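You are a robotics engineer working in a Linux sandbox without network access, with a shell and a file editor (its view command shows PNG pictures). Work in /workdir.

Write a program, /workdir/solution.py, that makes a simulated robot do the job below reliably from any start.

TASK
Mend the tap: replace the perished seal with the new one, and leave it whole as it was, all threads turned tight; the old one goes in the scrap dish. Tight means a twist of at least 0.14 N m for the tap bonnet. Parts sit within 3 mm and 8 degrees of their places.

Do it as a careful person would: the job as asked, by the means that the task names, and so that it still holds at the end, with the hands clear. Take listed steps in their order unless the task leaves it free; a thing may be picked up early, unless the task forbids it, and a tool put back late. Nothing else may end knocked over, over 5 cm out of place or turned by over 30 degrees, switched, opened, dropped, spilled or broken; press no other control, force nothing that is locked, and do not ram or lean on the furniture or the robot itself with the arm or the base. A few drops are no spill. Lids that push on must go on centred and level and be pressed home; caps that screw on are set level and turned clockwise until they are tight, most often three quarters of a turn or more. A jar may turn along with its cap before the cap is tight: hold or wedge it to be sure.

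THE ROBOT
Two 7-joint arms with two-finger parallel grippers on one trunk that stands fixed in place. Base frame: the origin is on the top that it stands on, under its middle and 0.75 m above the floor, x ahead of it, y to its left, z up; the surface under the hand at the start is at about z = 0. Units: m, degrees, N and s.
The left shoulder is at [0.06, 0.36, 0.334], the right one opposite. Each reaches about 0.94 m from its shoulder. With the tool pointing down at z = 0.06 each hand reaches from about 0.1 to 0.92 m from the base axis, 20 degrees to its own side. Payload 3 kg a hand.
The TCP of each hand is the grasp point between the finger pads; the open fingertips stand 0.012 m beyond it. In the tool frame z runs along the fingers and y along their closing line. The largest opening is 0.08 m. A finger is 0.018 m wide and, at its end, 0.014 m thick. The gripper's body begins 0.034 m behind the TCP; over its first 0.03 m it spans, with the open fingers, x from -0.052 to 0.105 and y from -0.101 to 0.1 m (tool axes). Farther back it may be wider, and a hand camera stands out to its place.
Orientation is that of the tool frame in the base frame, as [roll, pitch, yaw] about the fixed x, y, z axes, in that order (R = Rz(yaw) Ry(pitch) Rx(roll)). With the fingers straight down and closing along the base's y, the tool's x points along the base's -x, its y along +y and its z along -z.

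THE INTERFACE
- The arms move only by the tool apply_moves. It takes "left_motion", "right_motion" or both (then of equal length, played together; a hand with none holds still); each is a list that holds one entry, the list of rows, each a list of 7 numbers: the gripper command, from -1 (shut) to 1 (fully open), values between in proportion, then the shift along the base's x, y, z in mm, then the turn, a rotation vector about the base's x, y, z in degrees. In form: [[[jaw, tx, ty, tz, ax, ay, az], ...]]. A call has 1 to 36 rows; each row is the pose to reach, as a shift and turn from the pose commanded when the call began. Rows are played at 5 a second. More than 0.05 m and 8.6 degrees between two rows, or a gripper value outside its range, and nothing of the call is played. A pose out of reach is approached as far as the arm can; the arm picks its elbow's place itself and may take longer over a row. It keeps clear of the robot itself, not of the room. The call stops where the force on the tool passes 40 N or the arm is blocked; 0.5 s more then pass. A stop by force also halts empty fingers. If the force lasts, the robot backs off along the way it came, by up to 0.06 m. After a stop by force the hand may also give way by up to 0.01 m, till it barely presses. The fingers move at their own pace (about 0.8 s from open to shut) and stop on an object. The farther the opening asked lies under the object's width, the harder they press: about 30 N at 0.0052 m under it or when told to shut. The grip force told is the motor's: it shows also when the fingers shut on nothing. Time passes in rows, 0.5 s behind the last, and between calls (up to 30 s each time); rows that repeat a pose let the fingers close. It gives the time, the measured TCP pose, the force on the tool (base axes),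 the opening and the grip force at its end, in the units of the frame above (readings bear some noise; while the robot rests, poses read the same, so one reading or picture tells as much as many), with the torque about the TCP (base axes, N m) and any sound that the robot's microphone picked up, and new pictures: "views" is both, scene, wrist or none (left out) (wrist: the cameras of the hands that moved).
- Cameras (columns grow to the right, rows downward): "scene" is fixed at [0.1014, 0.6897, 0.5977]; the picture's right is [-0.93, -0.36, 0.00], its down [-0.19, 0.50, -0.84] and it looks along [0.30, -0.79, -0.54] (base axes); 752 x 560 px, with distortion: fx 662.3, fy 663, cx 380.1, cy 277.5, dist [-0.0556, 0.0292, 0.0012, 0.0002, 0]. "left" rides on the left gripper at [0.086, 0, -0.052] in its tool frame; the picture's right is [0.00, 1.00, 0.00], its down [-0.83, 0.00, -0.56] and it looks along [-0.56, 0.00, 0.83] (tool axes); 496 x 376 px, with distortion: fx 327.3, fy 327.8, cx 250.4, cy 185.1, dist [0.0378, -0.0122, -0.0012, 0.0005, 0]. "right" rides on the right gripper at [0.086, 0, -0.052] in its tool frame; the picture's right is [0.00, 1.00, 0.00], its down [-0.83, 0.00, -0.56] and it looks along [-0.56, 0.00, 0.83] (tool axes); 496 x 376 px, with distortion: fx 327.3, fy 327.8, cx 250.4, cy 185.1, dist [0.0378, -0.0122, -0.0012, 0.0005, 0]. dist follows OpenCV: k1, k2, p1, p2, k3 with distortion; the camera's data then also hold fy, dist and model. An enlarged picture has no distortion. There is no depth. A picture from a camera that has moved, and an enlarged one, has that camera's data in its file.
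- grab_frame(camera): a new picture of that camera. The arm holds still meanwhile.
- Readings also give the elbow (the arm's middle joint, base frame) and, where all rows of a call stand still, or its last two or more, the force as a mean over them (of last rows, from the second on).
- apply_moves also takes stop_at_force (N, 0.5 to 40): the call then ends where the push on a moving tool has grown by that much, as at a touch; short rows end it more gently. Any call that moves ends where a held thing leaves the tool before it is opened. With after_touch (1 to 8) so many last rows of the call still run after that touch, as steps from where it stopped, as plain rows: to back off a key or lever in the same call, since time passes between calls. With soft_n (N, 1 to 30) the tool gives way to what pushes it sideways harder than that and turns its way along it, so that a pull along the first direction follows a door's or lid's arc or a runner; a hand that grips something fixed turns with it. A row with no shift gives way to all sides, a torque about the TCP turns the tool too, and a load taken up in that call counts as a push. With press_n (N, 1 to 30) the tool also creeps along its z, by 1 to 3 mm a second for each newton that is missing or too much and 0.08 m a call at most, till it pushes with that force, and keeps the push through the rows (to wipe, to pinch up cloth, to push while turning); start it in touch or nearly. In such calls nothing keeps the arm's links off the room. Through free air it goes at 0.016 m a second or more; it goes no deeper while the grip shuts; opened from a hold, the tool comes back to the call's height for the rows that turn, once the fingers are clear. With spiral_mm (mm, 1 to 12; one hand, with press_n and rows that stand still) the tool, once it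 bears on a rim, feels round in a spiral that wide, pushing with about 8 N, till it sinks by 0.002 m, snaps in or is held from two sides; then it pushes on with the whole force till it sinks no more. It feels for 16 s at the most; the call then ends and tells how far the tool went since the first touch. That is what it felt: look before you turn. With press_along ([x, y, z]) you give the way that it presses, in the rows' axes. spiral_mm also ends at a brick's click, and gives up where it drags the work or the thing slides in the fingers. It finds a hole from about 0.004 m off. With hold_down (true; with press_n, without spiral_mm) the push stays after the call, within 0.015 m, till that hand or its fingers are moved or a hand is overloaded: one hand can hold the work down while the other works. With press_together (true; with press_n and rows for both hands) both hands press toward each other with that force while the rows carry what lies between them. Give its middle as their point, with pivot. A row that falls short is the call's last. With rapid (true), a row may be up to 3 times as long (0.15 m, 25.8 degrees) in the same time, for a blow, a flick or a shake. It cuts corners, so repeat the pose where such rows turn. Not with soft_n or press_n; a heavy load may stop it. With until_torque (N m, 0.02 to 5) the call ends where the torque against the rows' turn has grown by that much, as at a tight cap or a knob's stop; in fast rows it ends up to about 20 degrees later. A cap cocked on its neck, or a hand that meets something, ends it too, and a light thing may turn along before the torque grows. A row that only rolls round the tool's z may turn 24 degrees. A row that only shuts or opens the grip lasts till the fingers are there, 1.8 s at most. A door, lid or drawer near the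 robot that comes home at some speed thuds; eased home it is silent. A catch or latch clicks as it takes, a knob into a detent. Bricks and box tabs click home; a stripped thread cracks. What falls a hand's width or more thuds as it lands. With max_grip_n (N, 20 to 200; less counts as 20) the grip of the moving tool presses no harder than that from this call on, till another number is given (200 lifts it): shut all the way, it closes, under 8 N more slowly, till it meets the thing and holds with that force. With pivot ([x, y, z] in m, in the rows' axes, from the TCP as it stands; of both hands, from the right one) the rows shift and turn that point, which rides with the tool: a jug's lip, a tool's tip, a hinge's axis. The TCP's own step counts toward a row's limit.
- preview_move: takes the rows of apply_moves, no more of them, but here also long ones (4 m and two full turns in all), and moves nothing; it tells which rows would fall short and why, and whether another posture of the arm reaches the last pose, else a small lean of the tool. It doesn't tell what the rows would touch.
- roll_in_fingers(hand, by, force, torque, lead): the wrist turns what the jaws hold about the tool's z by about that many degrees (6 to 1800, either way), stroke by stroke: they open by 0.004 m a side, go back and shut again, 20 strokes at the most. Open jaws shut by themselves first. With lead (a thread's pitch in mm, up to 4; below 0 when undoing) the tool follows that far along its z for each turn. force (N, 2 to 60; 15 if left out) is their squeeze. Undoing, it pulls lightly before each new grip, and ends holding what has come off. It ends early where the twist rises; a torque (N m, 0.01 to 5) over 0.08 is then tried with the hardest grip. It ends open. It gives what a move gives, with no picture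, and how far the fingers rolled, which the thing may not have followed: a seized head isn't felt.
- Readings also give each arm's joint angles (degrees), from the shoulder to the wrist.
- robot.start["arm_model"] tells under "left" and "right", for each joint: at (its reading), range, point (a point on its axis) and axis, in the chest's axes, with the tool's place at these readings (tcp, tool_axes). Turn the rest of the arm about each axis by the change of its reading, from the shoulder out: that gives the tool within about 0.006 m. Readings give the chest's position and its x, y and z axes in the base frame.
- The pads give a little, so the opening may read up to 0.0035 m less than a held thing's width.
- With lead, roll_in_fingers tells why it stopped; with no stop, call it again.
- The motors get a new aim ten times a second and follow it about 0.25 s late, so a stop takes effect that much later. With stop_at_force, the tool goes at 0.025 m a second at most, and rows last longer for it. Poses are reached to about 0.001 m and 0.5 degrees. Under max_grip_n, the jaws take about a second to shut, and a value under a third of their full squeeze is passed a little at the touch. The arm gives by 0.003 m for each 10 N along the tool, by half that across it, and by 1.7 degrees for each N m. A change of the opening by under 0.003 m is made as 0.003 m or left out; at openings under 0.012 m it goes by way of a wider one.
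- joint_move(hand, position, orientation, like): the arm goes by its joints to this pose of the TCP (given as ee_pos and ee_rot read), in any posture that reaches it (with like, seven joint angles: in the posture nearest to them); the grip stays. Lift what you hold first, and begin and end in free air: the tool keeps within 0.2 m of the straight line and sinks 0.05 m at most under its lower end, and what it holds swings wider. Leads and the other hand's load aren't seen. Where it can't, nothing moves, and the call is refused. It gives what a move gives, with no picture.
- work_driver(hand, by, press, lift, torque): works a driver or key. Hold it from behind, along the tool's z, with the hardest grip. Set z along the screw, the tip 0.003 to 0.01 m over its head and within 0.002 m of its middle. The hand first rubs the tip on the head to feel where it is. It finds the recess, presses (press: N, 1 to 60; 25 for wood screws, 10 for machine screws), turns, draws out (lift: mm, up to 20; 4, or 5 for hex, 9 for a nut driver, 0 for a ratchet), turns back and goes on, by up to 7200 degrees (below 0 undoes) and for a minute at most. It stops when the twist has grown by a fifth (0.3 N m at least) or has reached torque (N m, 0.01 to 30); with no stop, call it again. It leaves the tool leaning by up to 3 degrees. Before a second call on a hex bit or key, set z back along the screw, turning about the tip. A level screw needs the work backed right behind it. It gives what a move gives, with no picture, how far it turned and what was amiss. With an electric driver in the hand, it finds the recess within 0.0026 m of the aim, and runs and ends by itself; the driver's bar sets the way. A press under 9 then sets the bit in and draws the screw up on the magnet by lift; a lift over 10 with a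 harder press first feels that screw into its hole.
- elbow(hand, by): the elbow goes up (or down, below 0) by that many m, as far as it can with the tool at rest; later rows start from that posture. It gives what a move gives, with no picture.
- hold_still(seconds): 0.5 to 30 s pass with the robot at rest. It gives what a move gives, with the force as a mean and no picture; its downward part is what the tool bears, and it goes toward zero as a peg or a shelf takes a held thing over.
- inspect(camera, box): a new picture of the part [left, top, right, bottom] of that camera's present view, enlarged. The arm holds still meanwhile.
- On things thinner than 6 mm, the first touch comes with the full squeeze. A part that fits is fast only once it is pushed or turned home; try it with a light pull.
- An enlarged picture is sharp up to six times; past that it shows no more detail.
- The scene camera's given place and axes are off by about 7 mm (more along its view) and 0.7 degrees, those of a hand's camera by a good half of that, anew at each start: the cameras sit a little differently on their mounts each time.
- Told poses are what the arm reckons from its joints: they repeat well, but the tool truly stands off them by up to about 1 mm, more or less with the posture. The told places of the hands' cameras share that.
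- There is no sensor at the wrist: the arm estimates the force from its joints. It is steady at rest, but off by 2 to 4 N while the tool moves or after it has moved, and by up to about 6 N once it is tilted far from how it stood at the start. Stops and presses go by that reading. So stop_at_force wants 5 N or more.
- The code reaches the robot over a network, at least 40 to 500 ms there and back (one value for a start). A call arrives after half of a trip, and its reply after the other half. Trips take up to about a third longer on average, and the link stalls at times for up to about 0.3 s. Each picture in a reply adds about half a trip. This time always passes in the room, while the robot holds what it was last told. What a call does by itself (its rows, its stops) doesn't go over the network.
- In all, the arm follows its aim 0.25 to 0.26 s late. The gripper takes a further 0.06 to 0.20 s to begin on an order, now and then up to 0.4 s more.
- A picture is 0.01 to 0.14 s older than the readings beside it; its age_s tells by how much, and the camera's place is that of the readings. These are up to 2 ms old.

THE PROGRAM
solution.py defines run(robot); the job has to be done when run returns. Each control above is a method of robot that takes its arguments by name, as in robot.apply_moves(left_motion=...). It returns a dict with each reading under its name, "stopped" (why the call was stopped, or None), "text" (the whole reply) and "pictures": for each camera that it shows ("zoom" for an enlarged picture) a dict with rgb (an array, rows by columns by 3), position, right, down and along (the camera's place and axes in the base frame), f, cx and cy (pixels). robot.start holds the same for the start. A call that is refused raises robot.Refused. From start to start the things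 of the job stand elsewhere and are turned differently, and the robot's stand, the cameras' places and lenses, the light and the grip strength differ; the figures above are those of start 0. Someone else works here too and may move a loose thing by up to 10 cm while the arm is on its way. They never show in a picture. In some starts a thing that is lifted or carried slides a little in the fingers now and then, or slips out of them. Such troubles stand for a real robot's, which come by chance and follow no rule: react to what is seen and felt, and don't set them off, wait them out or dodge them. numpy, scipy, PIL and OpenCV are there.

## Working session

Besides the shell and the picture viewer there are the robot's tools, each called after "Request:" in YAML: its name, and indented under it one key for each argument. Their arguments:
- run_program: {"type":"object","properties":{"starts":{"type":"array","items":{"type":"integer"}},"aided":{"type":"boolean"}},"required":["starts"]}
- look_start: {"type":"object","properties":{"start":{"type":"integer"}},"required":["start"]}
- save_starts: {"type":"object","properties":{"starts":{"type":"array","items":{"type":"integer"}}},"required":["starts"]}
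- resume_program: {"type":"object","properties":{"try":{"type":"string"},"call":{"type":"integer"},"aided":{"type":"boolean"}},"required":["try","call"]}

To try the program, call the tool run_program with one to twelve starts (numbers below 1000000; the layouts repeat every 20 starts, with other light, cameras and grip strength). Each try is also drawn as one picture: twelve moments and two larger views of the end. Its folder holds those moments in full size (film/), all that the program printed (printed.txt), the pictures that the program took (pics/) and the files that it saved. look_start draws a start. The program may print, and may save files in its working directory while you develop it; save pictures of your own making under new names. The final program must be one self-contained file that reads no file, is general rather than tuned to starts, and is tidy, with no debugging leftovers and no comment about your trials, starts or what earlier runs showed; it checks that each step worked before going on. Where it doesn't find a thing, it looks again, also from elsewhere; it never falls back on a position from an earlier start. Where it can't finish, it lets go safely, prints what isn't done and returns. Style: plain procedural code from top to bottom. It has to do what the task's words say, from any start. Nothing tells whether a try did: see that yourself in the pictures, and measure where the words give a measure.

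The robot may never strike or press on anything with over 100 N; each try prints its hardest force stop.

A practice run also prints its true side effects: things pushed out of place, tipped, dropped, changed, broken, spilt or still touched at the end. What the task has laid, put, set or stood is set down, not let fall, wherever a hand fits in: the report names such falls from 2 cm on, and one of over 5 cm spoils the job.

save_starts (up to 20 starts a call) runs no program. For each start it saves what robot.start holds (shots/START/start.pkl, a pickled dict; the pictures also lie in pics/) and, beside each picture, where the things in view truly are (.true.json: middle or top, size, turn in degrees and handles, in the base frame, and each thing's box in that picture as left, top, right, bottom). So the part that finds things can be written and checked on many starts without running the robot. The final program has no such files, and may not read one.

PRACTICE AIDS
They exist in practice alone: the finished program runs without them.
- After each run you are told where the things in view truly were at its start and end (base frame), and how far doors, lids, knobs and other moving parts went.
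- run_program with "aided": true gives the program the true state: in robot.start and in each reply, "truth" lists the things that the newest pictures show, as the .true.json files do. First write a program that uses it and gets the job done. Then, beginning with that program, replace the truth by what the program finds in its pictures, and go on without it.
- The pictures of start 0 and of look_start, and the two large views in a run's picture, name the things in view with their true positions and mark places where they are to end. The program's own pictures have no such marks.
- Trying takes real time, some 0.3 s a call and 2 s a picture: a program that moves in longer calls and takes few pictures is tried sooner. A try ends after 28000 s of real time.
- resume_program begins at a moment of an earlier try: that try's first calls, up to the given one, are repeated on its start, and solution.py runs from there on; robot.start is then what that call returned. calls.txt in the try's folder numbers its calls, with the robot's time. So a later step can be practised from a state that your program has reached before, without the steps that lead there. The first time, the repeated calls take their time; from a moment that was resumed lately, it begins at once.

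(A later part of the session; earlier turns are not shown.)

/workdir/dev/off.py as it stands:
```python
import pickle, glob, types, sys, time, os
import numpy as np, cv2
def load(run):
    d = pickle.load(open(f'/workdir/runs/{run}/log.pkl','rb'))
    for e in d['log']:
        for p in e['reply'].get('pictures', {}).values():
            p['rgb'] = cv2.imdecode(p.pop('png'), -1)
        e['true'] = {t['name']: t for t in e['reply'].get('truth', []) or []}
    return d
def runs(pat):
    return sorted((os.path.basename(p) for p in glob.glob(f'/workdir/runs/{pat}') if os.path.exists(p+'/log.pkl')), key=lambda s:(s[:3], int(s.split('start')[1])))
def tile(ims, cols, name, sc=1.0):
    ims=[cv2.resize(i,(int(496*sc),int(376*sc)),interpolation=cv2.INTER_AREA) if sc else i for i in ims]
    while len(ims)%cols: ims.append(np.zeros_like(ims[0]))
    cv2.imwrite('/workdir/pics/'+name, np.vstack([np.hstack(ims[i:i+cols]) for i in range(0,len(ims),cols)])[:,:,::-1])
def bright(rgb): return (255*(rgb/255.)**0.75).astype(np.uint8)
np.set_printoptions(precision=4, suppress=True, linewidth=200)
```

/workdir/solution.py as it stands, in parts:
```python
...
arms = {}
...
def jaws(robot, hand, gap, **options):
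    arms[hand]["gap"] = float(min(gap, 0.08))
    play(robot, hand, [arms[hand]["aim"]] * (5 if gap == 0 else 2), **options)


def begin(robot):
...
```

```bash
cd /workdir; cat dev/p5_plan.py
```

```text
# ---------------------------------------------------------------- planning

# The fingertips, the fingers, the gripper's body (two), its camera (two) and the wrist as boxes in the tool frame:
# x from and to, half of y (the fingers' grows with the opening), z from and to, and the room that each should have.
BOXES = np.array([(-9, 9, 14, -10, 12, 5), (-11, 11, 25, -34, -10, 6),
                  (-23, 23, 101, -46, -34, 14), (-52, 35, 101, -110, -45, 14),
                  (30, 89, 23, -110, -43, 14), (30, 106, 23, -110, -57, 14), (-65, 65, 65, -300, -100, 30)]) / 1000
TAP = np.vstack([lattice([0.044, 0.05], np.linspace(-0.033, 0.033, 10), np.linspace(0.021, 0.093, 10)),
                 ring(0.008, np.linspace(0.02, 0.075, 9), 8) @ turn(Y, 90).T + 0.068 * Z, ring(0.007, [0.034, 0.042], 8),
                 ring(0.013, [0.05, 0.093], 12), ring(0.018, [0.057, 0.069, 0.081], 16)])
POLE = np.vstack([ring(0.05, np.linspace(0, 0.6, 21), 12), ring(0.05, [0.05, 0.08, 0.11], 12) + 0.05 * X])
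SHOULDER = np.vstack([ring(0.11, np.linspace(0, 0.21, 8)), *(ring(0.09, np.linspace(0.24, 0.42, 7), 16) + y * Y for y in (-0.045, 0.045))])
TOO_HARD = 25


def rest(hand):
    return np.array([0.42, SIDE[hand] * 0.47, 0.42]), downward(0)


def handiest(p):
    return max(HANDS, key=lambda hand: posture(hand, at_height(p, 0.1), downward(middle_yaw(hand, p)))[1])


def obstacles(but=None):
    """Points on all that stands about, but for one part."""
    points = [POLE, world["tap"] + TAP @ world["plate"][1].T, world["bumps"][::2]]
    points += [SHOULDER + arm["model"]["point"][0] for arm in arms.values()]
    points += [world[name][0] + rim_of(name, inward)[:, :3] @ world[name][1].T for name in RIMS for inward in (0, 0.004)]
    points += [world["fence"] + (0.5 * z, 0, z) for z in np.linspace(0, 0.265, 14)]
    return np.vstack(points + [skin(name, *pose) for name, pose in world["parts"].items() if name != but])


def bounds(gap):
    half = BOXES[:, 2] + gap / 2 * (np.arange(len(BOXES)) < 2)
    return np.column_stack([BOXES[:, 0], -half, BOXES[:, 3]]), np.column_stack([BOXES[:, 1], half, BOXES[:, 4]])


def clearances(points, p, frame, gap):
    """How near the points come to each of the gripper's boxes."""
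    low, high = bounds(gap)
    local = (points - p) @ frame
    local = local[(np.abs(local[:, :2]) < 0.16).all(1) & (local[:, 2] < 0.04), None]
    gaps = np.maximum(low - local, local - high)
    return (np.linalg.norm(np.maximum(gaps, 0), axis=-1) + np.minimum(gaps.max(-1), 0)).min(0, initial=0.1)


def pinch(shares):
    """The cost of having only these shares of the room that one should have."""
    return np.sum(10 * np.maximum(1 - shares, 0) ** 3 + 0.2 * np.maximum(1 - shares / 3, 0))


def strain(hand, points, p, frame, gap, spare=0.0):
    """How hard a pose is: near 0 with room all round and the joints far from their limits, 10 where something touches."""
    low, high = bounds(gap)
    corners = p + (low[:, None] + (high - low)[:, None] * lattice([0, 1], [0, 1], [0, 1])) @ frame.T
    over_floor = (corners[..., 2] - floor_at(corners)).min(1) + 0.003
    cost = pinch((np.minimum(clearances(points, p, frame, gap), over_floor) - spare) / BOXES[:, 5])
    return cost + (pinch(posture(hand, p, frame)[1] / 20) if cost < TOO_HARD else 0)


def route(hand, end):
    """Poses that take a hand and its load to a pose: straight if that is clear, else over the top or by way of the middle."""
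    arm, points = arms[hand], obstacles()
    start, tree, best = arm["aim"], cKDTree(points), (np.inf, None)

    def cost(pose):
        load = skin(arm["held"]["name"], *carried(arm["held"], *pose)) if arm["held"] else pose[0]
        return strain(hand, points, *pose, max(arm["gap"], arm["opening"]), 0.012) + pinch(np.min(tree.query(load)[0]) / 0.025)

    top, enough = max(start[0][2], end[0][2]), max(cost(start), cost(end)) + 0.4
    for via in ([], [(np.array([0.35, 0, 0.27]), downward(-SIDE[hand] * 30))]):
        for z in (0, 0.24) if via else (0, min(top, 0.24), min(top + 0.04, 0.28), 0.24):
            stops = [start, (at_height(start[0], max(start[0][2], z)), start[1]), *via, (at_height(end[0], max(end[0][2], z)), end[1]), end]
            poses = [pose for a, b in zip(stops, stops[1:]) for pose in line(hand, a, b, 0.025 if arm["held"] else 0.04)]
            best = min(best, (max(map(cost, poses)), poses), key=lambda way: way[0])
            if best[0] < enough:
                return best[1]
    return best[1]


def grasp_of(name, pose, p, frame, kind, cost):
    """A grasp at this tool pose, with the opening that it needs and how the part then sits in the tool."""
    points = skin(name, *pose)
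    local = (points - p) @ frame
    between = local[(np.abs(local[:, 0]) < 0.011) & (local[:, 2] < 0.013), 1]
    p = p + frame[:, 1] * (between.max() + between.min()) / 2
    cost += pinch(clearances(points, p, frame, 0)[2:] / 0.003) + pinch((0.08 - np.ptp(between)) / 0.012)
    return {"name": name, "pose": (p, frame), "p": (pose[0] - p) @ frame, "frame": frame.T @ pose[1], "kind": kind, "cost": cost,
            "width": np.ptp(between), "gap": min(np.ptp(between) + 0.016, 0.08)}


def grasps(name):
    """The ways to take a part. The kinds: straight from above, slanting, across a lying part, and loose for just moving it."""
    part, (foot, frame) = PARTS[name], world["parts"][name]
    if tilt_of(frame) < 45:
        for lean in [0] if on_tap((foot, frame)) else [0, 20, -20, 40]:
            for spin in range(0, 360, 180 if name == "bonnet" else 15):
                yield grasp_of(name, (foot, frame), foot + part["grip"] * frame[:, 2], frame @ downward(spin, lean),
                               ("slanting" if lean else "straight", lean), abs(lean) / 100)
        return
    for foot, frame in [(foot, frame)] + [(foot + part["height"] * frame[:, 2], frame @ turn(X, 180))] * (name == "spring"):
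        for spin in range(0, 360, 15):
            for lean in (48, 40, 20, 0, -25, -33) if spin % 180 == 0 else (45, 25, 0, -25):
                tool = downward(heading(frame[:, 2]) + spin, lean)
                for rank, along in enumerate([*part["holds"], part["height"] / 2] if spin % 180 == 0 else [part["height"] / 2]):
                    p = foot + along * frame[:, 2]
                    p[2] = max(p[2], floor_at(p) + 0.0015 - 0.012 * tool[2, 2] + 0.009 * abs(tool[2, 0]))
                    kind = ("across", lean, spin, along) if spin % 180 == 0 else ("loose", lean)
                    yield grasp_of(name, (foot, frame), p, tool, kind,
                                   0.7 * rank + abs(lean) / 100 + 2 * (spin % 180 > 0) + 3 * abs(np.sin(np.radians(2 * spin))))


def free_spots(points, hands):
    """A few clear places on the tray that these hands reach, each with its cost."""
    cells = GRID[::6, ::6].reshape(-1, 3)
    cells = cells[(inset("tray", cells) > 0.03) & (floor_at(cells) == TRAY_Z)]
    low, tall = (cKDTree(points[points[:, 2] > z, :2]).query(cells[:, :2])[0] for z in (0, 0.035))
    reach = np.min([apart(cells, arms[hand]["model"]["point"][0]) for hand in hands], 0)
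    costs = 4 * np.maximum(1 - np.array([low / 0.045, tall / 0.12, (reach - 0.26) / 0.1]), 0).sum(0) + 3 * apart(cells, world["tap"])
    spots = []
    for _ in range(6):
        spots.append((cells[costs.argmin()], costs.min()))
        costs = costs + 10 * (apart(cells, spots[-1][0]) < 0.045)
    return spots


def balked(hand, p, frame):
    """A cost for poses like those that have already failed."""
    return 3 * sum(hand == who and np.linalg.norm(p - q) < 0.02 and np.linalg.norm(frame - f) < 0.6 for who, q, f in world["balked"])


def placing(hand, held, points, spots, attitude):
    """The cost and the tool pose of the easiest way to set a held part on one of the spots, tilted as this frame is."""
    name, tree, best = held["name"], cKDTree(points), (np.inf, None)
    centre = at_height(middle(name, (0, attitude)), skin(name, 0, attitude)[:, 2].min())
    for spot, base in spots:
        for yaw in range(0, 360, 15):
            foot, frame = spot - turn(Z, yaw) @ centre, turn(Z, yaw) @ attitude
            tool = frame @ held["frame"].T
            p = foot - tool @ held["p"]
            cost = base + balked(hand, p, tool) + abs(wrap(yaw_of(tool) - yaw_of(held["pose"][1]))) / 1000
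            if cost < best[0]:
                cost += strain(hand, points, p, tool, held["gap"]) + pinch(posture(hand, p - 0.05 * tool[:, 2], tool)[1] / 15)
            if cost < best[0] and not on_tap((foot, frame)):
                cost += pinch(tree.query(skin(name, foot, frame))[0].min() / 0.01)
            if cost < best[0] and tilt_of(frame) > 45 and name != "old seal":
                cost += min(strain(hand, points, spot + 0.018 * Z, downward(heading(frame[:, 2]), 48), 0.04), 6)
            best = min(best, (cost, (p, tool)), key=lambda option: option[0])
    return best


def destination(hand, held, goal, points, limit=np.inf):
    """Where a hand had best take a part that is to reach a goal: the cost, the tool pose and the name of that place."""
    name, kind, attitude = held["name"], held["kind"][0], held["pose"][1] @ held["frame"]
    upright, tilt = kind in ("straight", "slanting"), tilt_of(attitude)
    level = np.eye(3) if upright else attitude
    spots = free_spots(points, {hand, handiest(world["dish"][0] if goal == "dish" else world["tap"])})
    ways = [(0 if goal == "tray" else 5 if upright else 11, "tray", spots, level)]
    if goal == "tap" and kind == "straight" and (name != "bonnet" or hand == handiest(world["tap"])):
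        ways.append((0, "tap", [(at_height(world["tap"], PARTS[name]["seat"] + 0.035), 0)], level))
    if goal == "tap" and kind == "across":
        ways += [(4 + left / 8, "tray", spots, turn(unit(np.cross(attitude[:, 2], Z)), tilt - left) @ attitude) for left in (6, 14)]
    if goal == "dish":
        p, frame = world["dish"]
        ways.append((0, "dish", [(at_height(p + y * frame[:, 1], DISH_Z), 30 * abs(y)) for y in (0, -0.022, 0.022)], level))
    best = (limit, None, None)
    for extra, place, where, frame in sorted(ways, key=lambda way: way[0]):
        if extra < best[0] and tilt_of(-frame @ held["frame"].T) < 60:
            cost, pose = placing(hand, held, points, where, frame)
            best = min(best, (cost + extra, pose, place), key=lambda option: option[0])
    return best


def plan(name, goal):
    """The hand and the grasp for the easiest next move that brings a part nearer to its goal."""
    points, options = obstacles(name), {}
    in_tap = on_tap(world["parts"][name])
    for grasp in grasps(name):
        for hand in [handiest(world["tap"])] if in_tap and name == "bonnet" else HANDS:
            p, frame = grasp["pose"]
            cost = grasp["cost"] + balked(hand, p, frame) + 0.6 * (hand != world["hand"])
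            cost += abs(wrap(yaw_of(frame) - yaw_of(arms[hand]["frame"]))) / 1000
            so_far = options.get((hand, grasp["kind"]), [TOO_HARD])[0]
            for lift in (0.035 * in_tap, 0.05):
                cost += strain(hand, points, p - lift * frame[:, 2], frame, grasp["gap"]) if cost < so_far else 0
            if cost < so_far:
                options[hand, grasp["kind"]] = cost, hand, grasp
    best = (TOO_HARD + 10, None, None)
    for cost, hand, grasp in sorted(options.values(), key=lambda option: option[0]):
        further, pose, place = destination(hand, grasp, goal, points, best[0] - cost)
        if pose is not None:
            best = cost + further, hand, grasp
            chosen = hand, grasp["kind"], cost, further, place
    if best[1] is None:
        raise RuntimeError(f"no hand fits round the {name}")
    note("plan", *chosen)
    return best[1:]


def viewpoint(hand, target, yaw):
    """A pose over a point, turned near this yaw if that is easy, from which the hand's camera has it in plain view."""
    points, best = obstacles(), (np.inf, None)
    tree = cKDTree(world["tap"] + TAP @ world["plate"][1].T)
    for rise in (0.07, 0.1, 0.13):
        for swing in range(-180, 180, 15):
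            p, frame = target + rise * Z, downward(yaw + swing)
            ray = np.linspace(target, p + frame @ arms[hand]["mount"][0], 20)[3:]
            cost = 20 * rise + abs(swing) / 300 + 0.3 * pinch(tree.query(ray)[0].min() / 0.025) * (target[2] < 0.08)
            if cost < best[0]:
                cost += strain(hand, points, p, frame, arms[hand]["gap"], 0.008) + balked(hand, p, frame)
            best = min(best, (cost, (p, frame)), key=lambda option: option[0])
    return best[1]
```

```bash
cd /workdir; cat dev/p6_job.py; cat dev/dbg.py dev/lib.py dev/sum.sh
```

```text
# ---------------------------------------------------------------- looking round

def park(robot, hand):
    if np.linalg.norm(arms[hand]["p"] - rest(hand)[0]) > 0.02:
        play(robot, hand, route(hand, rest(hand)))


def travel(robot, hand, p, frame):
    """Get the other hand out of the way and take this one to a pose."""
    park(robot, OTHER[hand])
    world.update(hand=hand, trying=(hand, p, frame))
    play(robot, hand, route(hand, (p, frame)))


def survey(robot):
    """Look down on the bench with both hands, from another place each time. Returns the two views."""
    for _ in range(3):
        x, y = ((0.375, 0.17), (0.45, 0.2), (0.33, 0.22))[world["surveys"] % 3]
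        world["surveys"] += 1
        for hand in (world["hand"], OTHER[world["hand"]]):
            arms[hand]["gap"] = 0.08
            play(robot, hand, route(hand, (np.array([x, SIDE[hand] * y, 0.53]), downward(0, 30))))
        views = [wide(robot, hand) for hand in HANDS]
        for view in views:
            if "calibrated" not in arms[view["hand"]]:
                calibrate(view)
        if read_bench(views):
            return views
    raise RuntimeError("the tray, the tap or the dish is not to be seen")


def look_at(robot, hand, name, yaw):
    """Go over a part and see just how it stands."""
    for _ in range(3):
        centre = middle(name, world["parts"][name])
        arms[hand]["gap"] = 0.06
        travel(robot, hand, *viewpoint(hand, centre, yaw))
        view = zoom(robot, hand, centre, 0.035 + PARTS[name]["height"] / 4)
        if name in world["seated"]:
            find_tap(view)
            if name == "bonnet" or shows_seated(view, name):
                return
            world["seated"].remove(name)
        pose = sight([view], name, centre)[1]
        if pose is None:
            world["misses"].append((name, centre))
            raise RuntimeError(f"the {name} is not where it was")
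        world["parts"][name] = pose
        if np.linalg.norm(middle(name, pose) - centre) < 0.012:
            return


def candidates(robot, views, name):
    """Places on the bench where the overhead views hint at a part, those near its last place first."""
    last = world["last"].get(name, world["tap"])
    tiles = world["tray"][0] + lattice([-0.08, 0.08], [-0.22, 0, 0.22], [0]) @ world["tray"][1].T
    tiles = [at_height(last, 0), *tiles[np.argsort(apart(tiles, last))]]
    tried = []
    for tile in [None] * (name != "spring") + tiles:
        for view in views:
            view = view if tile is None else zoom(robot, view["hand"], tile, 0.11)
            places = [on_level(view, pixel, 0.02) for pixel in marks(view, name)]
            for p in [p for p in places if inset("tray", p) > -0.16 and p[0] < np.interp(p[1], *world["fence"].T[1::-1])][:5]:
                if all(apart(p, q) > 0.02 for q in tried):
                    tried.append(p)
                    yield p


def seek(robot, name):
    """Find a part whose place is not known: in the tap if it was last right over that, else anywhere on the bench."""
    last = world["last"].get(name)
    if name != "bonnet" and last is not None and apart(last, world["tap"]) < 0.05:
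        hand, centre = handiest(world["tap"]), at_height(world["tap"], 0.098)
        arms[hand]["gap"] = 0.06
        travel(robot, hand, *viewpoint(hand, centre, yaw_of(arms[hand]["frame"])))
        view = zoom(robot, hand, centre, 0.045)
        find_tap(view)
        if shows_seated(view, name):
            world["seated"].add(name)
            set_tap(world["tap"])
            return
    best = (0, None)
    for count, p in enumerate(candidates(robot, survey(robot), name)):
        score, pose = sight([zoom(robot, hand, p, 0.06) for hand in HANDS], name, p)
        if pose is not None:
            score -= 0.08 * sum(who == name and apart(q, middle(name, pose)) < 0.02 for who, q in world["misses"])
            best = max(best, (score, pose), key=lambda found: found[0])
        if best[0] > (0.4 if name == "spring" else 0.33) - 0.005 * count:
            break
    if best[1] is None:
        raise RuntimeError(f"the {name} is not to be seen")
    world["parts"][name] = best[1]


def get_bearings(robot):
    """Find the bench's things and the tap's handle, and true up the cameras on the bonnet."""
    for hand in HANDS:
        shift(robot, hand, max(0.33 - arms[hand]["p"][2], 0) * Z, 0.03)
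    views = survey(robot)
    world["seated"] = {"bonnet", "spring", "old seal"}
    set_tap(world["tap"])
    look_at(robot, handiest(world["tap"]), "bonnet", 0)
    pose = world["parts"]["bonnet"]
    for view in views:
        true_up(view, BONNET, *pose)
    read_bench(views)
    world["parts"]["bonnet"] = pose
    world.update(handle=heading(pose[1][:, 0]), wound=THREAD)
    for p in candidates(robot, views, "new seal"):
        world["parts"]["new seal"] = at_height(p, floor_at(p)), np.eye(3)
        break


# ---------------------------------------------------------------- the bonnet's thread

# The thread's length in degrees, its lead, and a twist that is safely over the 0.14 N m asked for.
THREAD, LEAD, TIGHT = 1080, 0.002, 0.21


def wrist_angle(hand):
    return wrap(yaw_of(arms[hand]["frame"]) - middle_yaw(hand, world["tap"]))


def roll(robot, hand, by, lead=0.0, pace=20, **options):
    p, frame = arms[hand]["aim"]
    angles = np.linspace(0, by, int(abs(by) / pace) + 2)[1:]
    play(robot, hand, [(p + lead * angle / 360 * Z, turn(Z, angle) @ frame) for angle in angles], **options)


def wind(robot, hand, by, **options):
    """Turn the gripped bonnet clockwise along its thread, and count how far it went."""
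    before = wrist_angle(hand)
    roll(robot, hand, -by, LEAD, **options)
    world["wound"] += before - wrist_angle(hand)


def ungrip(robot, hand):
    """Let go of the handle. Returns the clockwise twist that the hand had on it."""
    before = arms[hand]["torque"][2]
    jaws(robot, hand, 0.036)
    return before - arms[hand]["torque"][2]


def regrip(robot, hand, by, force):
    """Turn the open hand and take the handle again."""
    arm, bonnet = arms[hand], PARTS["bonnet"]
    frame = downward(yaw_of(arm["frame"]) + by)
    z = bonnet["seat"] + bonnet["grip"] + LEAD * np.clip(THREAD - world["wound"], 0, THREAD) / 360
    roll(robot, hand, by)
    go(robot, hand, at_height(world["tap"], z), frame)
    jaws(robot, hand, 0, soft_n=4, max_grip_n=force)
    if not 0.006 < arm["opening"] < 0.012:
        raise RuntimeError("the fingers are not on the handle")


def holds_fast(robot, hand):
    """Try the gripped bonnet with a light pull."""
    pose = arms[hand]["aim"]
    fast = shift(robot, hand, 0.005 * Z, 0.0015, stop_at_force=7)
    if fast:
        go(robot, hand, *pose)
    return fast


def unscrew(robot, hand):
    for _ in range(14):
        if world["wound"] < -15 and not holds_fast(robot, hand):
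            return
        if wrist_angle(hand) > 70:
            ungrip(robot, hand)
            regrip(robot, hand, -180, 40)
        wind(robot, hand, -min(90 - wrist_angle(hand), world["wound"] + 25 if world["wound"] > -15 else 180))
    raise RuntimeError("the bonnet does not come off")


def screw_down(robot, hand):
    """Press the bonnet onto its thread and turn it till it is tight, with a grip so light that it cannot overdo it."""
    world["wound"] = 0
    while world["wound"] < 200:
        wind(robot, hand, wrist_angle(hand) + 90, pace=15, press_n=6)
        ungrip(robot, hand)
        regrip(robot, hand, 180, 20)
    if not holds_fast(robot, hand):
        world["wound"] = 0
        shift(robot, hand, -0.005 * Z, 0.002)
        raise RuntimeError("the bonnet's thread did not catch")
    for _ in range(25):
        if world["wound"] < THREAD - 25:
            wind(robot, hand, min(wrist_angle(hand) + 90, THREAD - 15 - world["wound"]), until_torque=0.4)
        if world["wound"] >= THREAD - 25:
            wind(robot, hand, max(THREAD - world["wound"], 0) + 6, pace=2)
        twist = ungrip(robot, hand)
        note("wound", world["wound"], twist)
        if twist > TIGHT and world["wound"] > THREAD:
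            return
        if twist > 2 * TIGHT:
            break
        regrip(robot, hand, 180 * (wrist_angle(hand) < -80), 20)
    raise RuntimeError("the bonnet did not come tight at the end of its thread")


# ---------------------------------------------------------------- moving the parts

def pick(robot, hand, grasp):
    arm, name, (p, frame) = arms[hand], grasp["name"], grasp["pose"]
    in_tap = on_tap(world["parts"][name])
    arm["gap"] = grasp["gap"]
    travel(robot, hand, p - 0.045 * frame[:, 2], frame)
    world["trying"] = hand, p, frame
    go(robot, hand, p, frame, 0.004, stop_at_force=8)
    if np.linalg.norm(arm["p"] - p) > 0.003:
        raise RuntimeError(f"the fingers met something on their way to the {name}")
    jaws(robot, hand, 0, max_grip_n=40, **({"soft_n": 4} if in_tap else {}))
    least = 0.004 if grasp["kind"][0] == "loose" else 0.75 * grasp["width"] - 0.0015
    if not least < arm["opening"] < grasp["width"] + 0.003:
        world["misses"].append((name, p))
        raise RuntimeError(f"the fingers did not close on the {name}")
    world["seated"].discard(name)
    if in_tap and name == "bonnet":
        unscrew(robot, hand)
    del world["parts"][name]
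    arm["held"] = {**grasp, "pose": (arm["p"], arm["frame"])}
    shift(robot, hand, -0.06 * frame[:, 2])


def release(robot, hand):
    """Open the fingers and draw back."""
    arm = arms[hand]
    arm["held"] = None
    jaws(robot, hand, max(arm["gap"], arm["opening"] + 0.016 * (arm["gap"] == 0)))
    shift(robot, hand, -0.045 * arm["frame"][:, 2])


def set_down(robot, hand, p, frame):
    """Lower the held part to this tool pose, till it touches, and let go."""
    arm, held = arms[hand], arms[hand]["held"]
    world["trying"] = hand, p, frame
    if not go(robot, hand, p + 0.012 * Z, frame, 0.005, stop_at_force=8):
        go(robot, hand, p - 0.003 * Z, frame, 0.0015, stop_at_force=5)
    note("set", 1000 * (arm["p"] - p))
    if arm["p"][2] > p[2] + 0.012:
        raise RuntimeError(f"something is in the way of the {held['name']}")
    world["parts"][held["name"]] = carried(held, p, frame)
    release(robot, hand)


def insert(robot, hand):
    """Lower the held part into the tap; where it meets a rim too early, feel for the way in or try a little to the side."""
    arm, held = arms[hand], arms[hand]["held"]
    name = held["name"]
    clear, home, leeway = {"new seal": (0.101, NECK_Z, 0.005), "spring": (0.128, 0.087, 0.0045), "bonnet": (0.128, 0.087, 0.0035)}[name]
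    find_tap(zoom(robot, hand, at_height(world["tap"], 0.09), 0.04))
    for x, y in ((0, 0), (1.5, 0), (-1.5, 0), (0, 1.2), (0, -1.2), (3, 0), (-3, 0), (2, 1), (-2, -1), (2, -1), (-2, 1), (4.5, 0), (-4.5, 0)):
        if name == "bonnet":
            check_hold(robot, hand)
        frame = turn(Z, heading(arm["aim"][1] @ held["frame"][:, 0])) @ held["frame"].T
        p = world["tap"] + frame @ (np.array([x, y, 0]) / 1000 - held["p"])
        go(robot, hand, p + clear * Z, frame, 0.008)
        go(robot, hand, p + (home - 0.004) * Z, frame, 0.0016, stop_at_force=6)
        note("insert", x, y, 1000 * (arm["p"] - p - home * Z))
        if name == "new seal" and arm["p"][2] - p[2] > home + leeway:
            play(robot, hand, [arm["aim"]] * 3, press_n=8, spiral_mm=4)
            note("spiral", 1000 * (arm["p"] - p - home * Z))
        if arm["p"][2] - p[2] < home + leeway:
            return
        shift(robot, hand, (p[2] + clear + 0.005 - arm["p"][2]) * Z, 0.008)
    raise RuntimeError(f"the {name} does not go into the tap")


def put(robot, hand, goal):
    """Take the held part to its goal, or to a spot on the tray from which it can go on."""
    held = arms[hand]["held"]
    name = held["name"]
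    for _ in range(4):
        _, (p, frame), place = destination(hand, held, goal, obstacles())
        if place == "tap" and name == "bonnet":
            centre = middle_yaw(hand, p) + 40
            frame = downward(centre + wrap(world["handle"] - centre, 180))
        travel(robot, hand, p + 0.045 * Z, frame)
        if place == "tap":
            insert(robot, hand)
            arms[hand]["held"], world["last"][name] = None, p
            if name == "bonnet":
                screw_down(robot, hand)
            world["seated"].add(name)
            set_tap(world["tap"])
            return release(robot, hand)
        view, before = wide(robot, hand), world["dish"]
        if place == "dish" and not find_rim([view], "dish", before[0], heading(before[1][:, 0]) + np.arange(-9, 10, 3)):
            raise RuntimeError("the dish is not where it was")
        patch = at_height(middle(name, carried(held, p, frame)), 0) + np.vstack([ring(r, TRAY_Z) for r in (0.005, 0.012, 0.02)])
        green = coloured(sample(view, patch), "green").mean()
        note("spot", green, apart(world["dish"][0], before[0]))
        if place == "tray" and held["kind"][0] == "straight" and green < 0.7:
            world["bumps"] = np.vstack([world["bumps"], patch + 0.04 * Z])
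        elif apart(world["dish"][0], before[0]) < 0.008:
            return set_down(robot, hand, p, frame)
    raise RuntimeError(f"there is no clear place for the {name}")


def let_go(robot):
    """After a trouble, set down what the working hand still holds and get it clear."""
    hand = world["hand"]
    for _ in range(3):
        try:
            if arms[hand]["held"]:
                shift(robot, hand, 0.04 * Z)
                put(robot, hand, "tray")
            elif arms[hand]["p"][2] < 0.16:
                release(robot, hand)
            return
        except (RuntimeError, robot.Refused) as trouble:
            print("Trouble:", trouble)
            world["balked"].append(world["trying"])


def is_at(name, goal):
    pose = world["parts"][name]
    if goal == "dish":
        return inset("dish", skin(name, *pose)).min() > 0
    return name in world["seated"] if goal == "tap" else not on_tap(pose)


def bring(robot, name, goal):
    """Bring a part to the tray, the dish or the tap, in as many moves as that takes. False if it did not get there."""
    for _ in range(12):
        try:
            if name not in world["parts"]:
                seek(robot, name)
            if is_at(name, goal):
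                return True
            hand, grasp = plan(name, goal)
            look_at(robot, hand, name, yaw_of(grasp["pose"][1]))
            hand, grasp = plan(name, goal)
            pick(robot, hand, grasp)
            put(robot, hand, goal)
            look_at(robot, hand, name, yaw_of(arms[hand]["frame"]))
        except (RuntimeError, robot.Refused) as trouble:
            print("Trouble:", trouble)
            world["balked"].append(world["trying"])
            let_go(robot)
            world["seated"].discard(name)
            if name in world["parts"]:
                world["last"][name] = middle(name, world["parts"].pop(name))
    return False


def run(robot):
    steps = [("bonnet", "tray", "take the bonnet off"), ("spring", "tray", "take the spring out"),
             ("old seal", "dish", "put the perished seal in the scrap dish"), ("new seal", "tap", "fit the new seal"),
             ("spring", "tap", "put the spring back"), ("bonnet", "tap", "screw the bonnet on tight")]
    begin(robot)
    try:
        get_bearings(robot)
        while steps and bring(robot, *steps[0][:2]):
            steps.pop(0)
        for hand in (world["hand"], OTHER[world["hand"]]):
            park(robot, hand)
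    except (RuntimeError, robot.Refused) as trouble:
        print("Trouble:", trouble)
    print("Not done: " + "; ".join(step[2] for step in steps) if steps else "The tap is mended.")

# ======== development only
import pickle as _pk, time as _tm, copy as _cp
class Spy:
    def __init__(s, robot):
        s.r = robot; s.start = robot.start; s.Refused = robot.Refused; s.log = []; s.n = 0; s.t0=_tm.time()
    def __getattr__(s, name):
        f = getattr(s.r, name)
        def call(**kw):
            import inspect as _in
            r = f(**kw); s.n += 1
            who = '/'.join(fr.function for fr in _in.stack(0)[1:9][::-1] if fr.function not in ('_run_module_as_main','_run_code','job','run','main','<module>','play','_run','<dictcomp>','<listcomp>'))
            s.log.append(dict(n=s.n, name=name, who=who, kw=kw, reply={k:({c:dict(p) for c,p in v.items()} if k=='pictures' else v) for k,v in r.items()}, arms=_cp.deepcopy({h:{k:v for k,v in a.items() if k not in('model','views')} for h,a in arms.items()}), world=_cp.deepcopy(world) if r.get('pictures') else None))
            if r.get('truth'): TRUE.update({t['name']: t for t in r['truth']})
            hs = [h for h in HANDS if h+'_motion' in kw or kw.get('hand')==h]
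            if 'time' in r and hs:
                for h in hs:
                    print(f"#{s.n} {r['time']:.0f}s {who} {h[0]}", r[h+'_ee_pos'], r[h+'_ee_rot'], 'F', r[h+'_ft_force'], 'Tz', r[h+'_wrist_torque'][2], 'o', r[h+'_opening'], r[h+'_grasp_force'], 'j', [round(a) for a in r[h+'_joint angles']], 'STOP' if r['stopped'] else '')
                extra = [l[:300] for l in r['text'].split('\n') if not l.startswith(('left_','right_','chest','time','truth','head pan','stops so far')) and 'joints allow' not in l and 'changed by as much' not in l]
                if extra: print('   !', extra)
            elif r.get('pictures'): print(f'#{s.n} {who} {name}', kw.get('camera'))
            elif name=='preview_move': print(f"#{s.n} preview", r['text'][:300].replace('\n',' | '))
            return r
        return call
    def save(s):
        for e in s.log:
            for p in e['reply'].get('pictures', {}).values():
                p['png'] = cv2.imencode('.png', p.pop('rgb'))[1]
        _pk.dump(dict(start=s.start, log=s.log), open('log.pkl','wb'))
        print('real s', round(_tm.time()-s.t0), 'cpu', round(_tm.process_time()))
TRUE = {}
def note(*a):
    print('   n', *[np.round(x, 4 if np.abs(x).max() < 0.05 else 2) if isinstance(x, (float, np.floating, np.ndarray)) else x for x in a])
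_run = run
def run(robot):
    s = Spy(robot)
    TRUE.update({t['name']: t for t in robot.start.get('truth', [])})
    import io, sys, contextlib
    buf = io.StringIO()
    try:
        with contextlib.redirect_stdout(buf):
            _run(s)
    finally:
        open('trace.txt','w').write(buf.getvalue())
        print('\n'.join([l for l in buf.getvalue().split('\n') if l and not l.startswith(('#','   '))][-8:])[-700:])
        s.save()
import sys, glob; sys.path.insert(0,'/workdir/dev')
from off import *
for f in sorted(glob.glob('/workdir/dev/p[1-9]_*.py')):
    exec(compile(open(f).read(), f, 'exec'), globals())
class R0: pass
NOTES=[]
def note(*a): NOTES.append(a)
def setup(d):
    r=R0(); r.start=d['start']; begin(r)
def tool_of(view):
    frame = view['axes'] @ CAM_AXES_T
    return view['position'] - frame @ np.array([0.086,0,-0.052]), frame
def draw(view, items, flip=True, sc=1.0, label=None):
    im=bright(view['rgb']); im=cv2.resize(im,None,fx=sc,fy=sc,interpolation=cv2.INTER_CUBIC)
    for shape,p,frame,col in items:
        for q in project(view, trace(view,shape,p,frame)[0]):
            cv2.circle(im,tuple(np.clip(np.round(((q+.5)*sc-.5)*16),-1e6,1e6).astype(int).tolist()),12,col,-1,cv2.LINE_AA,4)
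    im = im[::-1,::-1].copy() if flip else im
    if label: cv2.putText(im,label,(3,int(22*sc)),0,0.7*sc,(255,255,0),2)
    return im
def pose_of(reply,h):
    return np.array(reply[h+'_ee_pos']), Rotation.from_euler('xyz',reply[h+'_ee_rot'],degrees=True).as_matrix()
NM={'bonnet':'tap bonnet','spring':'tap spring','old seal':'perished seal','new seal':'new seal'}
HT={'bonnet':.072,'spring':.022,'old seal':.046,'new seal':.046}
def zooms(pat, cache={}):
    """All tagged zooms with calibrated views."""
    out=[]
    for r in runs(pat):
        d=load(r); setup(d); e=d['log'][1]; take_in(e['reply'])
        vs=[view_of(h,e['reply']['pictures'][h]) for h in HANDS]; [calibrate(v) for v in vs]; read_bench(vs)
        T={t['name']:t for t in d['start']['truth']}; T={**{k:v for k,v in all_true(d).items() if k in ('scrap dish','tap stand','tap kit tray')},**T}; tap=np.array(T['tap bonnet']['centre']) if 'tap bonnet' in T else None
        for e in d['log']:
            if 'left_ee_pos' in e['reply']: take_in(e['reply'])
            T.update(e['true'])
            if tap is None and 'tap bonnet' in T: tap=np.array(T['tap bonnet']['centre'])
            if 'zoom' in e['reply'].get('pictures',{}):
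                h=e['kw']['camera']
                if h=='scene': continue
                out.append(dict(run=r,n=e['n'],tag=e.get('tag',''),view=view_of(h,e['reply']['pictures']['zoom']),T=dict(T),hand=h,p=arms[h]['p'],frame=arms[h]['frame'],opening=arms[h]['opening'],cast=arms[h]['cast'],tap=tap))
    return out
def tfoot(z,name): return np.array(z['T'][NM[name]]['centre'])-Z*HT[name]/2
def true_world(z):
    T=z['T']; arms.setdefault(z['hand'],{})['cast']=z['cast']
    for k,n in (('plate','tap stand'),('dish','scrap dish'),('tray','tap kit tray')):
        world[k]=at_height(T[n]['centre'],0),turn(Z,T[n]['yaw']+90)
    world['tap']=at_height(z['tap'],0)

def all_true(d):
    T={t['name']:t for t in d['start'].get('truth',[])}
    for e in d['log']: T.update(e['true'])
    return T
def restore(d,e):
    setup(d); world.update(e['world'])
    for h in HANDS: arms[h].update(e['arms'][h])
    h=e['kw']['camera']; P=e['reply']['pictures']
    return view_of(h,P['zoom'] if 'zoom' in P else P[h])
for r in "$@"; do echo "== $r"; grep -E "^(   n|Trouble|Not|The|   !)" $r/trace.txt | grep -vE "n (plate|dish) " | sed -E 's/^   n //; s/ +/ /g' | cut -c1-110 | tr '\n' '|'; echo; done
```

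```bash
cd /workdir; ls; ls runs | tail -20; sed -n 1,400p runs/017_start14*/trace.txt | cut -c1-260 | sed -n 85,135p
```

```text
__pycache__
build.sh
dev
pics
runs
shots
solution.py
start0
013_start0
013_start2
013_start3
013_start4
014_start4
015_start4
016_start4
017_start1
017_start10
017_start11
017_start12
017_start13
017_start14
017_start15
017_start5
017_start6
017_start7
017_start8
017_start9
018_start14
#68 151s bring/put/set_down/release/shift/go l [0.3315, -0.1398, 0.0707] [179.8, 0.1, 135.2] F [-1.2, -2.2, 0.3] Tz -0.21 o 0.0289 0.0 j [30, 33, 31, 121, -31, 33, 38] 
#69 153s bring/look_at/travel l [0.3317, -0.1397, 0.086] [-179.7, -0.1, 135.2] F [-0.3, -0.5, 0.6] Tz -0.08 o 0.06 0.0 j [28, 31, 32, 122, -29, 34, 36] 
#70 bring/look_at/zoom inspect left
   n spring 0.8
   n plan right ('straight', 0) 0.81 0.13 dish
#71 160s bring/look_at/travel/park l [0.42, 0.4707, 0.4198] [-179.9, -0.2, 179.7] F [0.7, 1.3, 2.4] Tz -0.03 o 0.06 0.1 j [-16, -33, 0, 138, 0, 76, -17] 
#72 165s bring/look_at/travel r [0.3059, 0.0251, 0.1683] [179.9, -0.3, -179.9] F [1.4, 0.1, -1.0] Tz -0.08 o 0.0604 0.1 j [7, 1, 50, 145, -1, 34, 58] 
#73 bring/look_at/zoom inspect right
   n tap 0.53 [-0.0176 -0.025 ]
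   n seated 0.63 1.0 0.62 0.12
   n plan right ('straight', 0) 0.21 0.13 dish
#74 168s bring/pick/travel r [0.3058, 0.0253, 0.1599] [179.8, -0.3, -179.9] F [1.7, 0.5, 0.8] Tz 0.15 o 0.0243 0.0 j [7, 3, 50, 146, -4, 32, 60] 
#75 171s bring/pick/go r [0.3062, 0.025, 0.1148] [179.8, -0.3, -179.9] F [1.2, 0.0, 0.6] Tz -0.09 o 0.0243 0.0 j [9, 13, 45, 145, -20, 27, 72] 
#76 172s bring/pick/jaws r [0.3063, 0.0244, 0.1153] [179.8, -0.3, -179.9] F [0.6, -0.2, 1.2] Tz -0.12 o 0.0057 39.2 j [9, 13, 46, 145, -20, 27, 71] STOP
   ! ['stopped in row 1 (right hand): the force on the tool passed its limit at 40 N (the readings are from after the stop); the commanded pose is now the measured one']
#77 175s bring/pick/shift/go r [0.3061, 0.0242, 0.1753] [179.8, -0.3, -179.9] F [0.9, 0.1, -0.3] Tz -0.19 o 0.0057 39.2 j [4, 0, 53, 145, 1, 35, 56] 
#78 178s bring/put/travel r [0.2893, 0.2297, 0.0941] [179.9, -0.1, -180.0] F [0.9, -0.3, 0.2] Tz 0.01 o 0.0057 39.3 j [35, 40, 36, 107, -34, 44, 90] 
#79 bring/put/wide grab_frame right
   n dish 0.62
   n spot 0.0 0.0019
#80 182s bring/put/set_down/go r [0.2902, 0.2298, 0.0607] [179.9, -0.1, -180.0] F [-0.1, 1.7, 1.2] Tz -0.07 o 0.0057 39.2 j [37, 44, 33, 106, -36, 41, 91] 
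#81 185s bring/put/set_down/go r [0.2898, 0.2302, 0.0495] [179.9, -0.1, -180.0] F [0.4, -0.5, 0.8] Tz -0.12 o 0.0057 38.9 j [38, 45, 32, 105, -36, 40, 91] STOP
   n set [-0.14  0.49  0.5 ]
#82 186s bring/put/set_down/release/jaws r [0.2899, 0.2301, 0.0495] [-179.9, 0.0, -180.0] F [0.7, -0.9, -0.4] Tz 0.01 o 0.0217 0.1 j [38, 45, 32, 105, -36, 40, 91] 
#83 188s bring/put/set_down/release/shift/go r [0.29, 0.23, 0.0944] [-179.9, 0.1, -180.0] F [0.2, -0.6, -0.3] Tz -0.06 o 0.0217 0.1 j [36, 40, 35, 107, -33, 44, 89] 
#84 190s bring/look_at/travel r [0.2897, 0.2299, 0.1014] [-179.9, 0.0, -180.0] F [1.1, 1.0, -0.4] Tz -0.26 o 0.0597 0.2 j [36, 39, 36, 107, -32, 44, 89] 
#85 bring/look_at/zoom inspect right
   n old seal 0.62
   n plan right ('straight', 0) 0.71 0.18 tap
#86 194s bring/look_at/travel r [0.2062, 0.0252, 0.093] [179.9, 0.1, 150.0] F [0.9, 0.5, -0.6] Tz -0.2 o 0.0597 0.0 j [25, 10, 40, 153, -20, 20, 113] 
#87 bring/look_at/zoom inspect right
   n new seal 0.75
   n plan right ('straight', 0) 0.74 0.18 tap
#88 197s bring/pick/travel r [0.2029, 0.022, 0.085] [179.9, 0.1, 150.0] F [1.3, 0.5, 0.7] Tz -0.02 o 0.0236 0.1 j [27, 11, 38, 154, -22, 19, 116] 
#89 200s bring/pick/go r [0.2025, 0.0219, 0.0397] [-180.0, 0.1, 150.0] F [1.6, 0.1, 0.5] Tz -0.06 o 0.0236 0.0 j [59, 18, 8, 152, -14, 10, 110] 
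#90 202s bring/pick/jaws r [0.2025, 0.022, 0.0398] [179.9, 0.1, 150.0] F [1.6, -0.1, 0.6] Tz -0.07 o 0.0057 39.6 j [59, 18, 8, 153, -14, 10, 110] 
#91 205s bring/pick/shift/go r [0.2025, 0.0219, 0.0998] [179.9, 0.1, 150.0] F [1.1, 1.2, -0.9] Tz -0.17 o 0.0057 39.0 j [60, 6, 9, 155, -3, 20, 102] 
#92 208s bring/put/travel r [0.3061, 0.0248, 0.1948] [179.9, 0.1, 150.0] F [0.9, 0.5, -0.5] Tz -0.09 o 0.0057 38.8 j [53, -3, 5, 145, 0, 38, 87] 
#93 bring/put/insert/zoom inspect right
   n tap 0.48 [0.64 0.49]
#94 211s bring/put/insert/go r [0.3063, 0.0253, 0.141] [-180.0, 0.1, 150.0] F [1.7, 1.1, -0.2] Tz 0.01 o 0.0057 39.2 j [52, 5, 5, 146, -1, 29, 88] 
#95 216s bring/put/insert/go r [0.3062, 0.026, 0.1147] [179.9, 0.1, 150.0] F [1.8, 0.2, 0.5] Tz -0.17 o 0.0057 39.2 j [52, 9, 5, 146, -2, 25, 89] STOP
   n insert 0 0 [-0.17  0.79 -0.3 ]
#96 218s bring/put/release/jaws r [0.3062, 0.026, 0.1146] [179.9, 0.1, 150.0] F [1.9, 0.3, 0.1] Tz -0.17 o 0.0217 0.0 j [52, 9, 5, 146, -2, 25, 89] 
#97 219s bring/put/release/shift/go r [0.306, 0.0255, 0.1595] [179.9, 0.1, 150.0] F [0.1, 0.2, -0.9] Tz -0.15 o 0.0217 0.0 j [52, 2, 6, 146, 0, 32, 88] 
#98 221s bring/look_at/travel r [0.3061, 0.0252, 0.1686] [-179.7, -0.2, 150.0] F [1.9, 0.6, -1.0] Tz -0.13 o 0.0597 0.1 j [52, 1, 6, 145, 0, 34, 87] 
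#99 bring/look_at/zoom inspect right
   n tap 0.51 [-0.08 -0.37]
   n seated 0.52 0.0 0.58 0.0
   n plan left ('straight', 0) 0.85 0.3 tap
#100 228s bring/look_at/travel/park r [0.4201, -0.4702, 0.4193] [179.9, 0.1, 179.7] F [1.3, 1.6, -0.4] Tz -0.01 o 0.0597 0.0 j [29, -43, -36, 137, -23, 81, 6] 
```

```bash
cd /workdir; cat dev/off.py; cat dev/e11*.py; ls runs/017_start14*
```

```text
import pickle, glob, types, sys, time, os
import numpy as np, cv2
def load(run):
    d = pickle.load(open(f'/workdir/runs/{run}/log.pkl','rb'))
    for e in d['log']:
        for p in e['reply'].get('pictures', {}).values():
            p['rgb'] = cv2.imdecode(p.pop('png'), -1)
        e['true'] = {t['name']: t for t in e['reply'].get('truth', []) or []}
    return d
def runs(pat):
    return sorted((os.path.basename(p) for p in glob.glob(f'/workdir/runs/{pat}') if os.path.exists(p+'/log.pkl')), key=lambda s:(s[:3], int(s.split('start')[1])))
def tile(ims, cols, name, sc=1.0):
    ims=[cv2.resize(i,(int(496*sc),int(376*sc)),interpolation=cv2.INTER_AREA) if sc else i for i in ims]
    while len(ims)%cols: ims.append(np.zeros_like(ims[0]))
    cv2.imwrite('/workdir/pics/'+name, np.vstack([np.hstack(ims[i:i+cols]) for i in range(0,len(ims),cols)])[:,:,::-1])
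def bright(rgb): return (255*(rgb/255.)**0.75).astype(np.uint8)
np.set_printoptions(precision=4, suppress=True, linewidth=200)

def run(robot):
    begin(robot)
    hand = "right"; arm = arms[hand]; arm["gap"] = 0.024; home = arm["aim"]
    out = {}
    for rep in range(6):
        for tag, pre, opts in (("40soft", 0, dict(max_grip_n=40, soft_n=4)), ("20soft", 0, dict(max_grip_n=20, soft_n=4)), ("20", 0, dict(max_grip_n=20)), ("200", 0, dict(max_grip_n=200)), ("pre", 0.006, dict(max_grip_n=40))):
            go(robot, hand, home[0] + home[1][:, 1] * (0, 0, 0.0007, -0.0007, 0.0015, -0.0015)[rep], home[1])
            n = len(robot.log)
            try:
                if pre: jaws(robot, hand, pre, **opts)
                jaws(robot, hand, 0, **opts)
            except RuntimeError: pass
            out.setdefault(tag, []).append((int(any(e["reply"]["stopped"] for e in robot.log[n:])), round(arm["opening"] * 1e4), round(float(np.linalg.norm(arm["force"])))))
            jaws(robot, hand, 0.024)
    for k, v in out.items(): print(k, v)
calls.txt
film
film.png
log.pkl
pics
printed.txt
solution.py
trace.txt
```

```bash
cd /workdir; cat > dev/e12.py <<'EOF'

def run(robot):
    begin(robot)
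    hand = "right"; arm = arms[hand]; arm["gap"] = 0.024
    jaws(robot, hand, 0.024, max_grip_n=40)
    r = robot.apply_moves(right_motion=[[[-1,0,0,0,0,0,0]]*5], soft_n=4)
    print(r["stopped"], r["right_opening"], r["right_ft_force"], r["right_ee_pos"])
EOF
cat dev/p[1-6]_*.py dev/e12.py > solution.py
```

```text
(no output)
```

Request:
resume_program:
  try: "017_start14"
  call: 75

```text
start 14: the program ran to its end; ended at 174 s after 2 calls; force stops 1, the hardest at 40 N; side effects: tap seal old is still touched; picture: runs/019_start14/film.png
truly, at the start (base frame, m): tap stand middle [0.314, 0.023, 0.049], turned -103.0 degrees; new seal middle [0.203, 0.022, 0.023], turned -122.0 degrees; tap bonnet middle [0.306, 0.024, 0.117], turned -103.0 degrees; tap scrap top [0.293, 0.23, 0.009], turned -90.0 degrees; tap leaflet middle [0.607, 0.149, 0.133], turned -97.0 degrees; tap kit tray middle [0.338, 0.06, 0.007], turned -90.0 degrees; scrap dish middle [0.293, 0.23, 0.016], turned -90.0 degrees
truly, at the end (base frame, m): tap stand middle [0.314, 0.023, 0.049], turned -103.0 degrees; new seal middle [0.203, 0.022, 0.023], turned -122.0 degrees; tap spring middle [0.332, -0.14, 0.016], turned -148.0 degrees; tap bonnet middle [0.38, 0.173, 0.041], turned -75.0 degrees; perished seal middle [0.306, 0.025, 0.098], turned -107.0 degrees; tap scrap top [0.293, 0.23, 0.009], turned -90.0 degrees; tap kit tray middle [0.338, 0.06, 0.007], turned -90.0 degrees; scrap dish middle [0.293, 0.23, 0.016], turned -90.0 degrees; tap leaflet middle [0.607, 0.149, 0.133], turned -97.0 degrees
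stopped in row 1 (right hand): the force on the tool passed its limit at 40 N (the readings are from after the stop); the commanded pose is now the measured one 0.0057 [0.6, 1.0, 0.3] [0.3061, 0.0246, 0.1154]
```

```bash
cd /workdir; cat > dev/e12.py <<'EOF'

def run(robot):
    begin(robot)
    r = robot.apply_moves(right_motion=[[[-1,0,0,0,0,0,0]]*5], max_grip_n=40)
    print(r["stopped"], r["right_opening"], r["right_ft_force"], r["right_ee_pos"])
EOF
cat dev/p[1-6]_*.py dev/e12.py > solution.py
```

```text
(no output)
```

Request:
resume_program:
  try: "017_start14"
  call: 75

```text
start 14: the program ran to its end; ended at 173 s after 1 calls; force stops 1, the hardest at 40 N; side effects: tap seal old is still touched; picture: runs/020_start14/film.png
truly, at the start (base frame, m): tap stand middle [0.314, 0.023, 0.049], turned -103.0 degrees; new seal middle [0.203, 0.022, 0.023], turned -122.0 degrees; tap bonnet middle [0.306, 0.024, 0.117], turned -103.0 degrees; tap scrap top [0.293, 0.23, 0.009], turned -90.0 degrees; tap leaflet middle [0.607, 0.149, 0.133], turned -97.0 degrees; tap kit tray middle [0.338, 0.06, 0.007], turned -90.0 degrees; scrap dish middle [0.293, 0.23, 0.016], turned -90.0 degrees
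truly, at the end (base frame, m): tap stand middle [0.314, 0.023, 0.049], turned -103.0 degrees; new seal middle [0.203, 0.022, 0.023], turned -122.0 degrees; tap spring middle [0.332, -0.14, 0.016], turned -148.0 degrees; tap bonnet middle [0.38, 0.173, 0.041], turned -75.0 degrees; perished seal middle [0.306, 0.025, 0.098], turned -107.0 degrees; tap scrap top [0.293, 0.23, 0.009], turned -90.0 degrees; tap kit tray middle [0.338, 0.06, 0.007], turned -90.0 degrees; scrap dish middle [0.293, 0.23, 0.016], turned -90.0 degrees; tap leaflet middle [0.607, 0.149, 0.133], turned -97.0 degrees
stopped in row 1 (right hand): the force on the tool passed its limit at 40 N (the readings are from after the stop); the commanded pose is now the measured one 0.0057 [0.6, -0.2, 1.2] [0.306, 0.0246, 0.1153]
```

```bash
cd /workdir; cat > dev/e12.py <<'EOF'

def run(robot):
    begin(robot)
    r = robot.apply_moves(right_motion=[[[-1,0,0,0,0,0,0]]*5], max_grip_n=20, soft_n=4)
    print(r["stopped"], r["right_opening"], r["right_ft_force"], r["right_ee_pos"])
    r = robot.apply_moves(right_motion=[[[-1,0,0,0,0,0,0]]*2], max_grip_n=40)
    print(r["stopped"], r["right_opening"], r["right_ft_force"], r["right_ee_pos"], r["right_grasp_force"])
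EOF
cat dev/p[1-6]_*.py dev/e12.py > solution.py
```

```text
(no output)
```

Request:
resume_program:
  try: "017_start14"
  call: 75

```text
start 14: the program ran to its end; ended at 175 s after 2 calls; force stops 0; side effects: tap seal old is still touched; picture: runs/021_start14/film.png
truly, at the start (base frame, m): tap stand middle [0.314, 0.023, 0.049], turned -103.0 degrees; new seal middle [0.203, 0.022, 0.023], turned -122.0 degrees; tap bonnet middle [0.306, 0.024, 0.117], turned -103.0 degrees; tap scrap top [0.293, 0.23, 0.009], turned -90.0 degrees; tap leaflet middle [0.607, 0.149, 0.133], turned -97.0 degrees; tap kit tray middle [0.338, 0.06, 0.007], turned -90.0 degrees; scrap dish middle [0.293, 0.23, 0.016], turned -90.0 degrees
truly, at the end (base frame, m): tap stand middle [0.314, 0.023, 0.049], turned -103.0 degrees; new seal middle [0.203, 0.022, 0.023], turned -122.0 degrees; tap spring middle [0.332, -0.14, 0.016], turned -148.0 degrees; tap bonnet middle [0.38, 0.173, 0.041], turned -75.0 degrees; perished seal middle [0.306, 0.025, 0.098], turned -103.0 degrees; tap scrap top [0.293, 0.23, 0.009], turned -90.0 degrees; tap kit tray middle [0.338, 0.06, 0.007], turned -90.0 degrees; scrap dish middle [0.293, 0.23, 0.016], turned -90.0 degrees; tap leaflet middle [0.607, 0.149, 0.133], turned -97.0 degrees
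None 0.0061 [1.0, 0.1, 0.6] [0.3062, 0.0248, 0.1147]
None 0.0057 [1.1, 0.1, 0.7] [0.3062, 0.0248, 0.1147] 38.7
```

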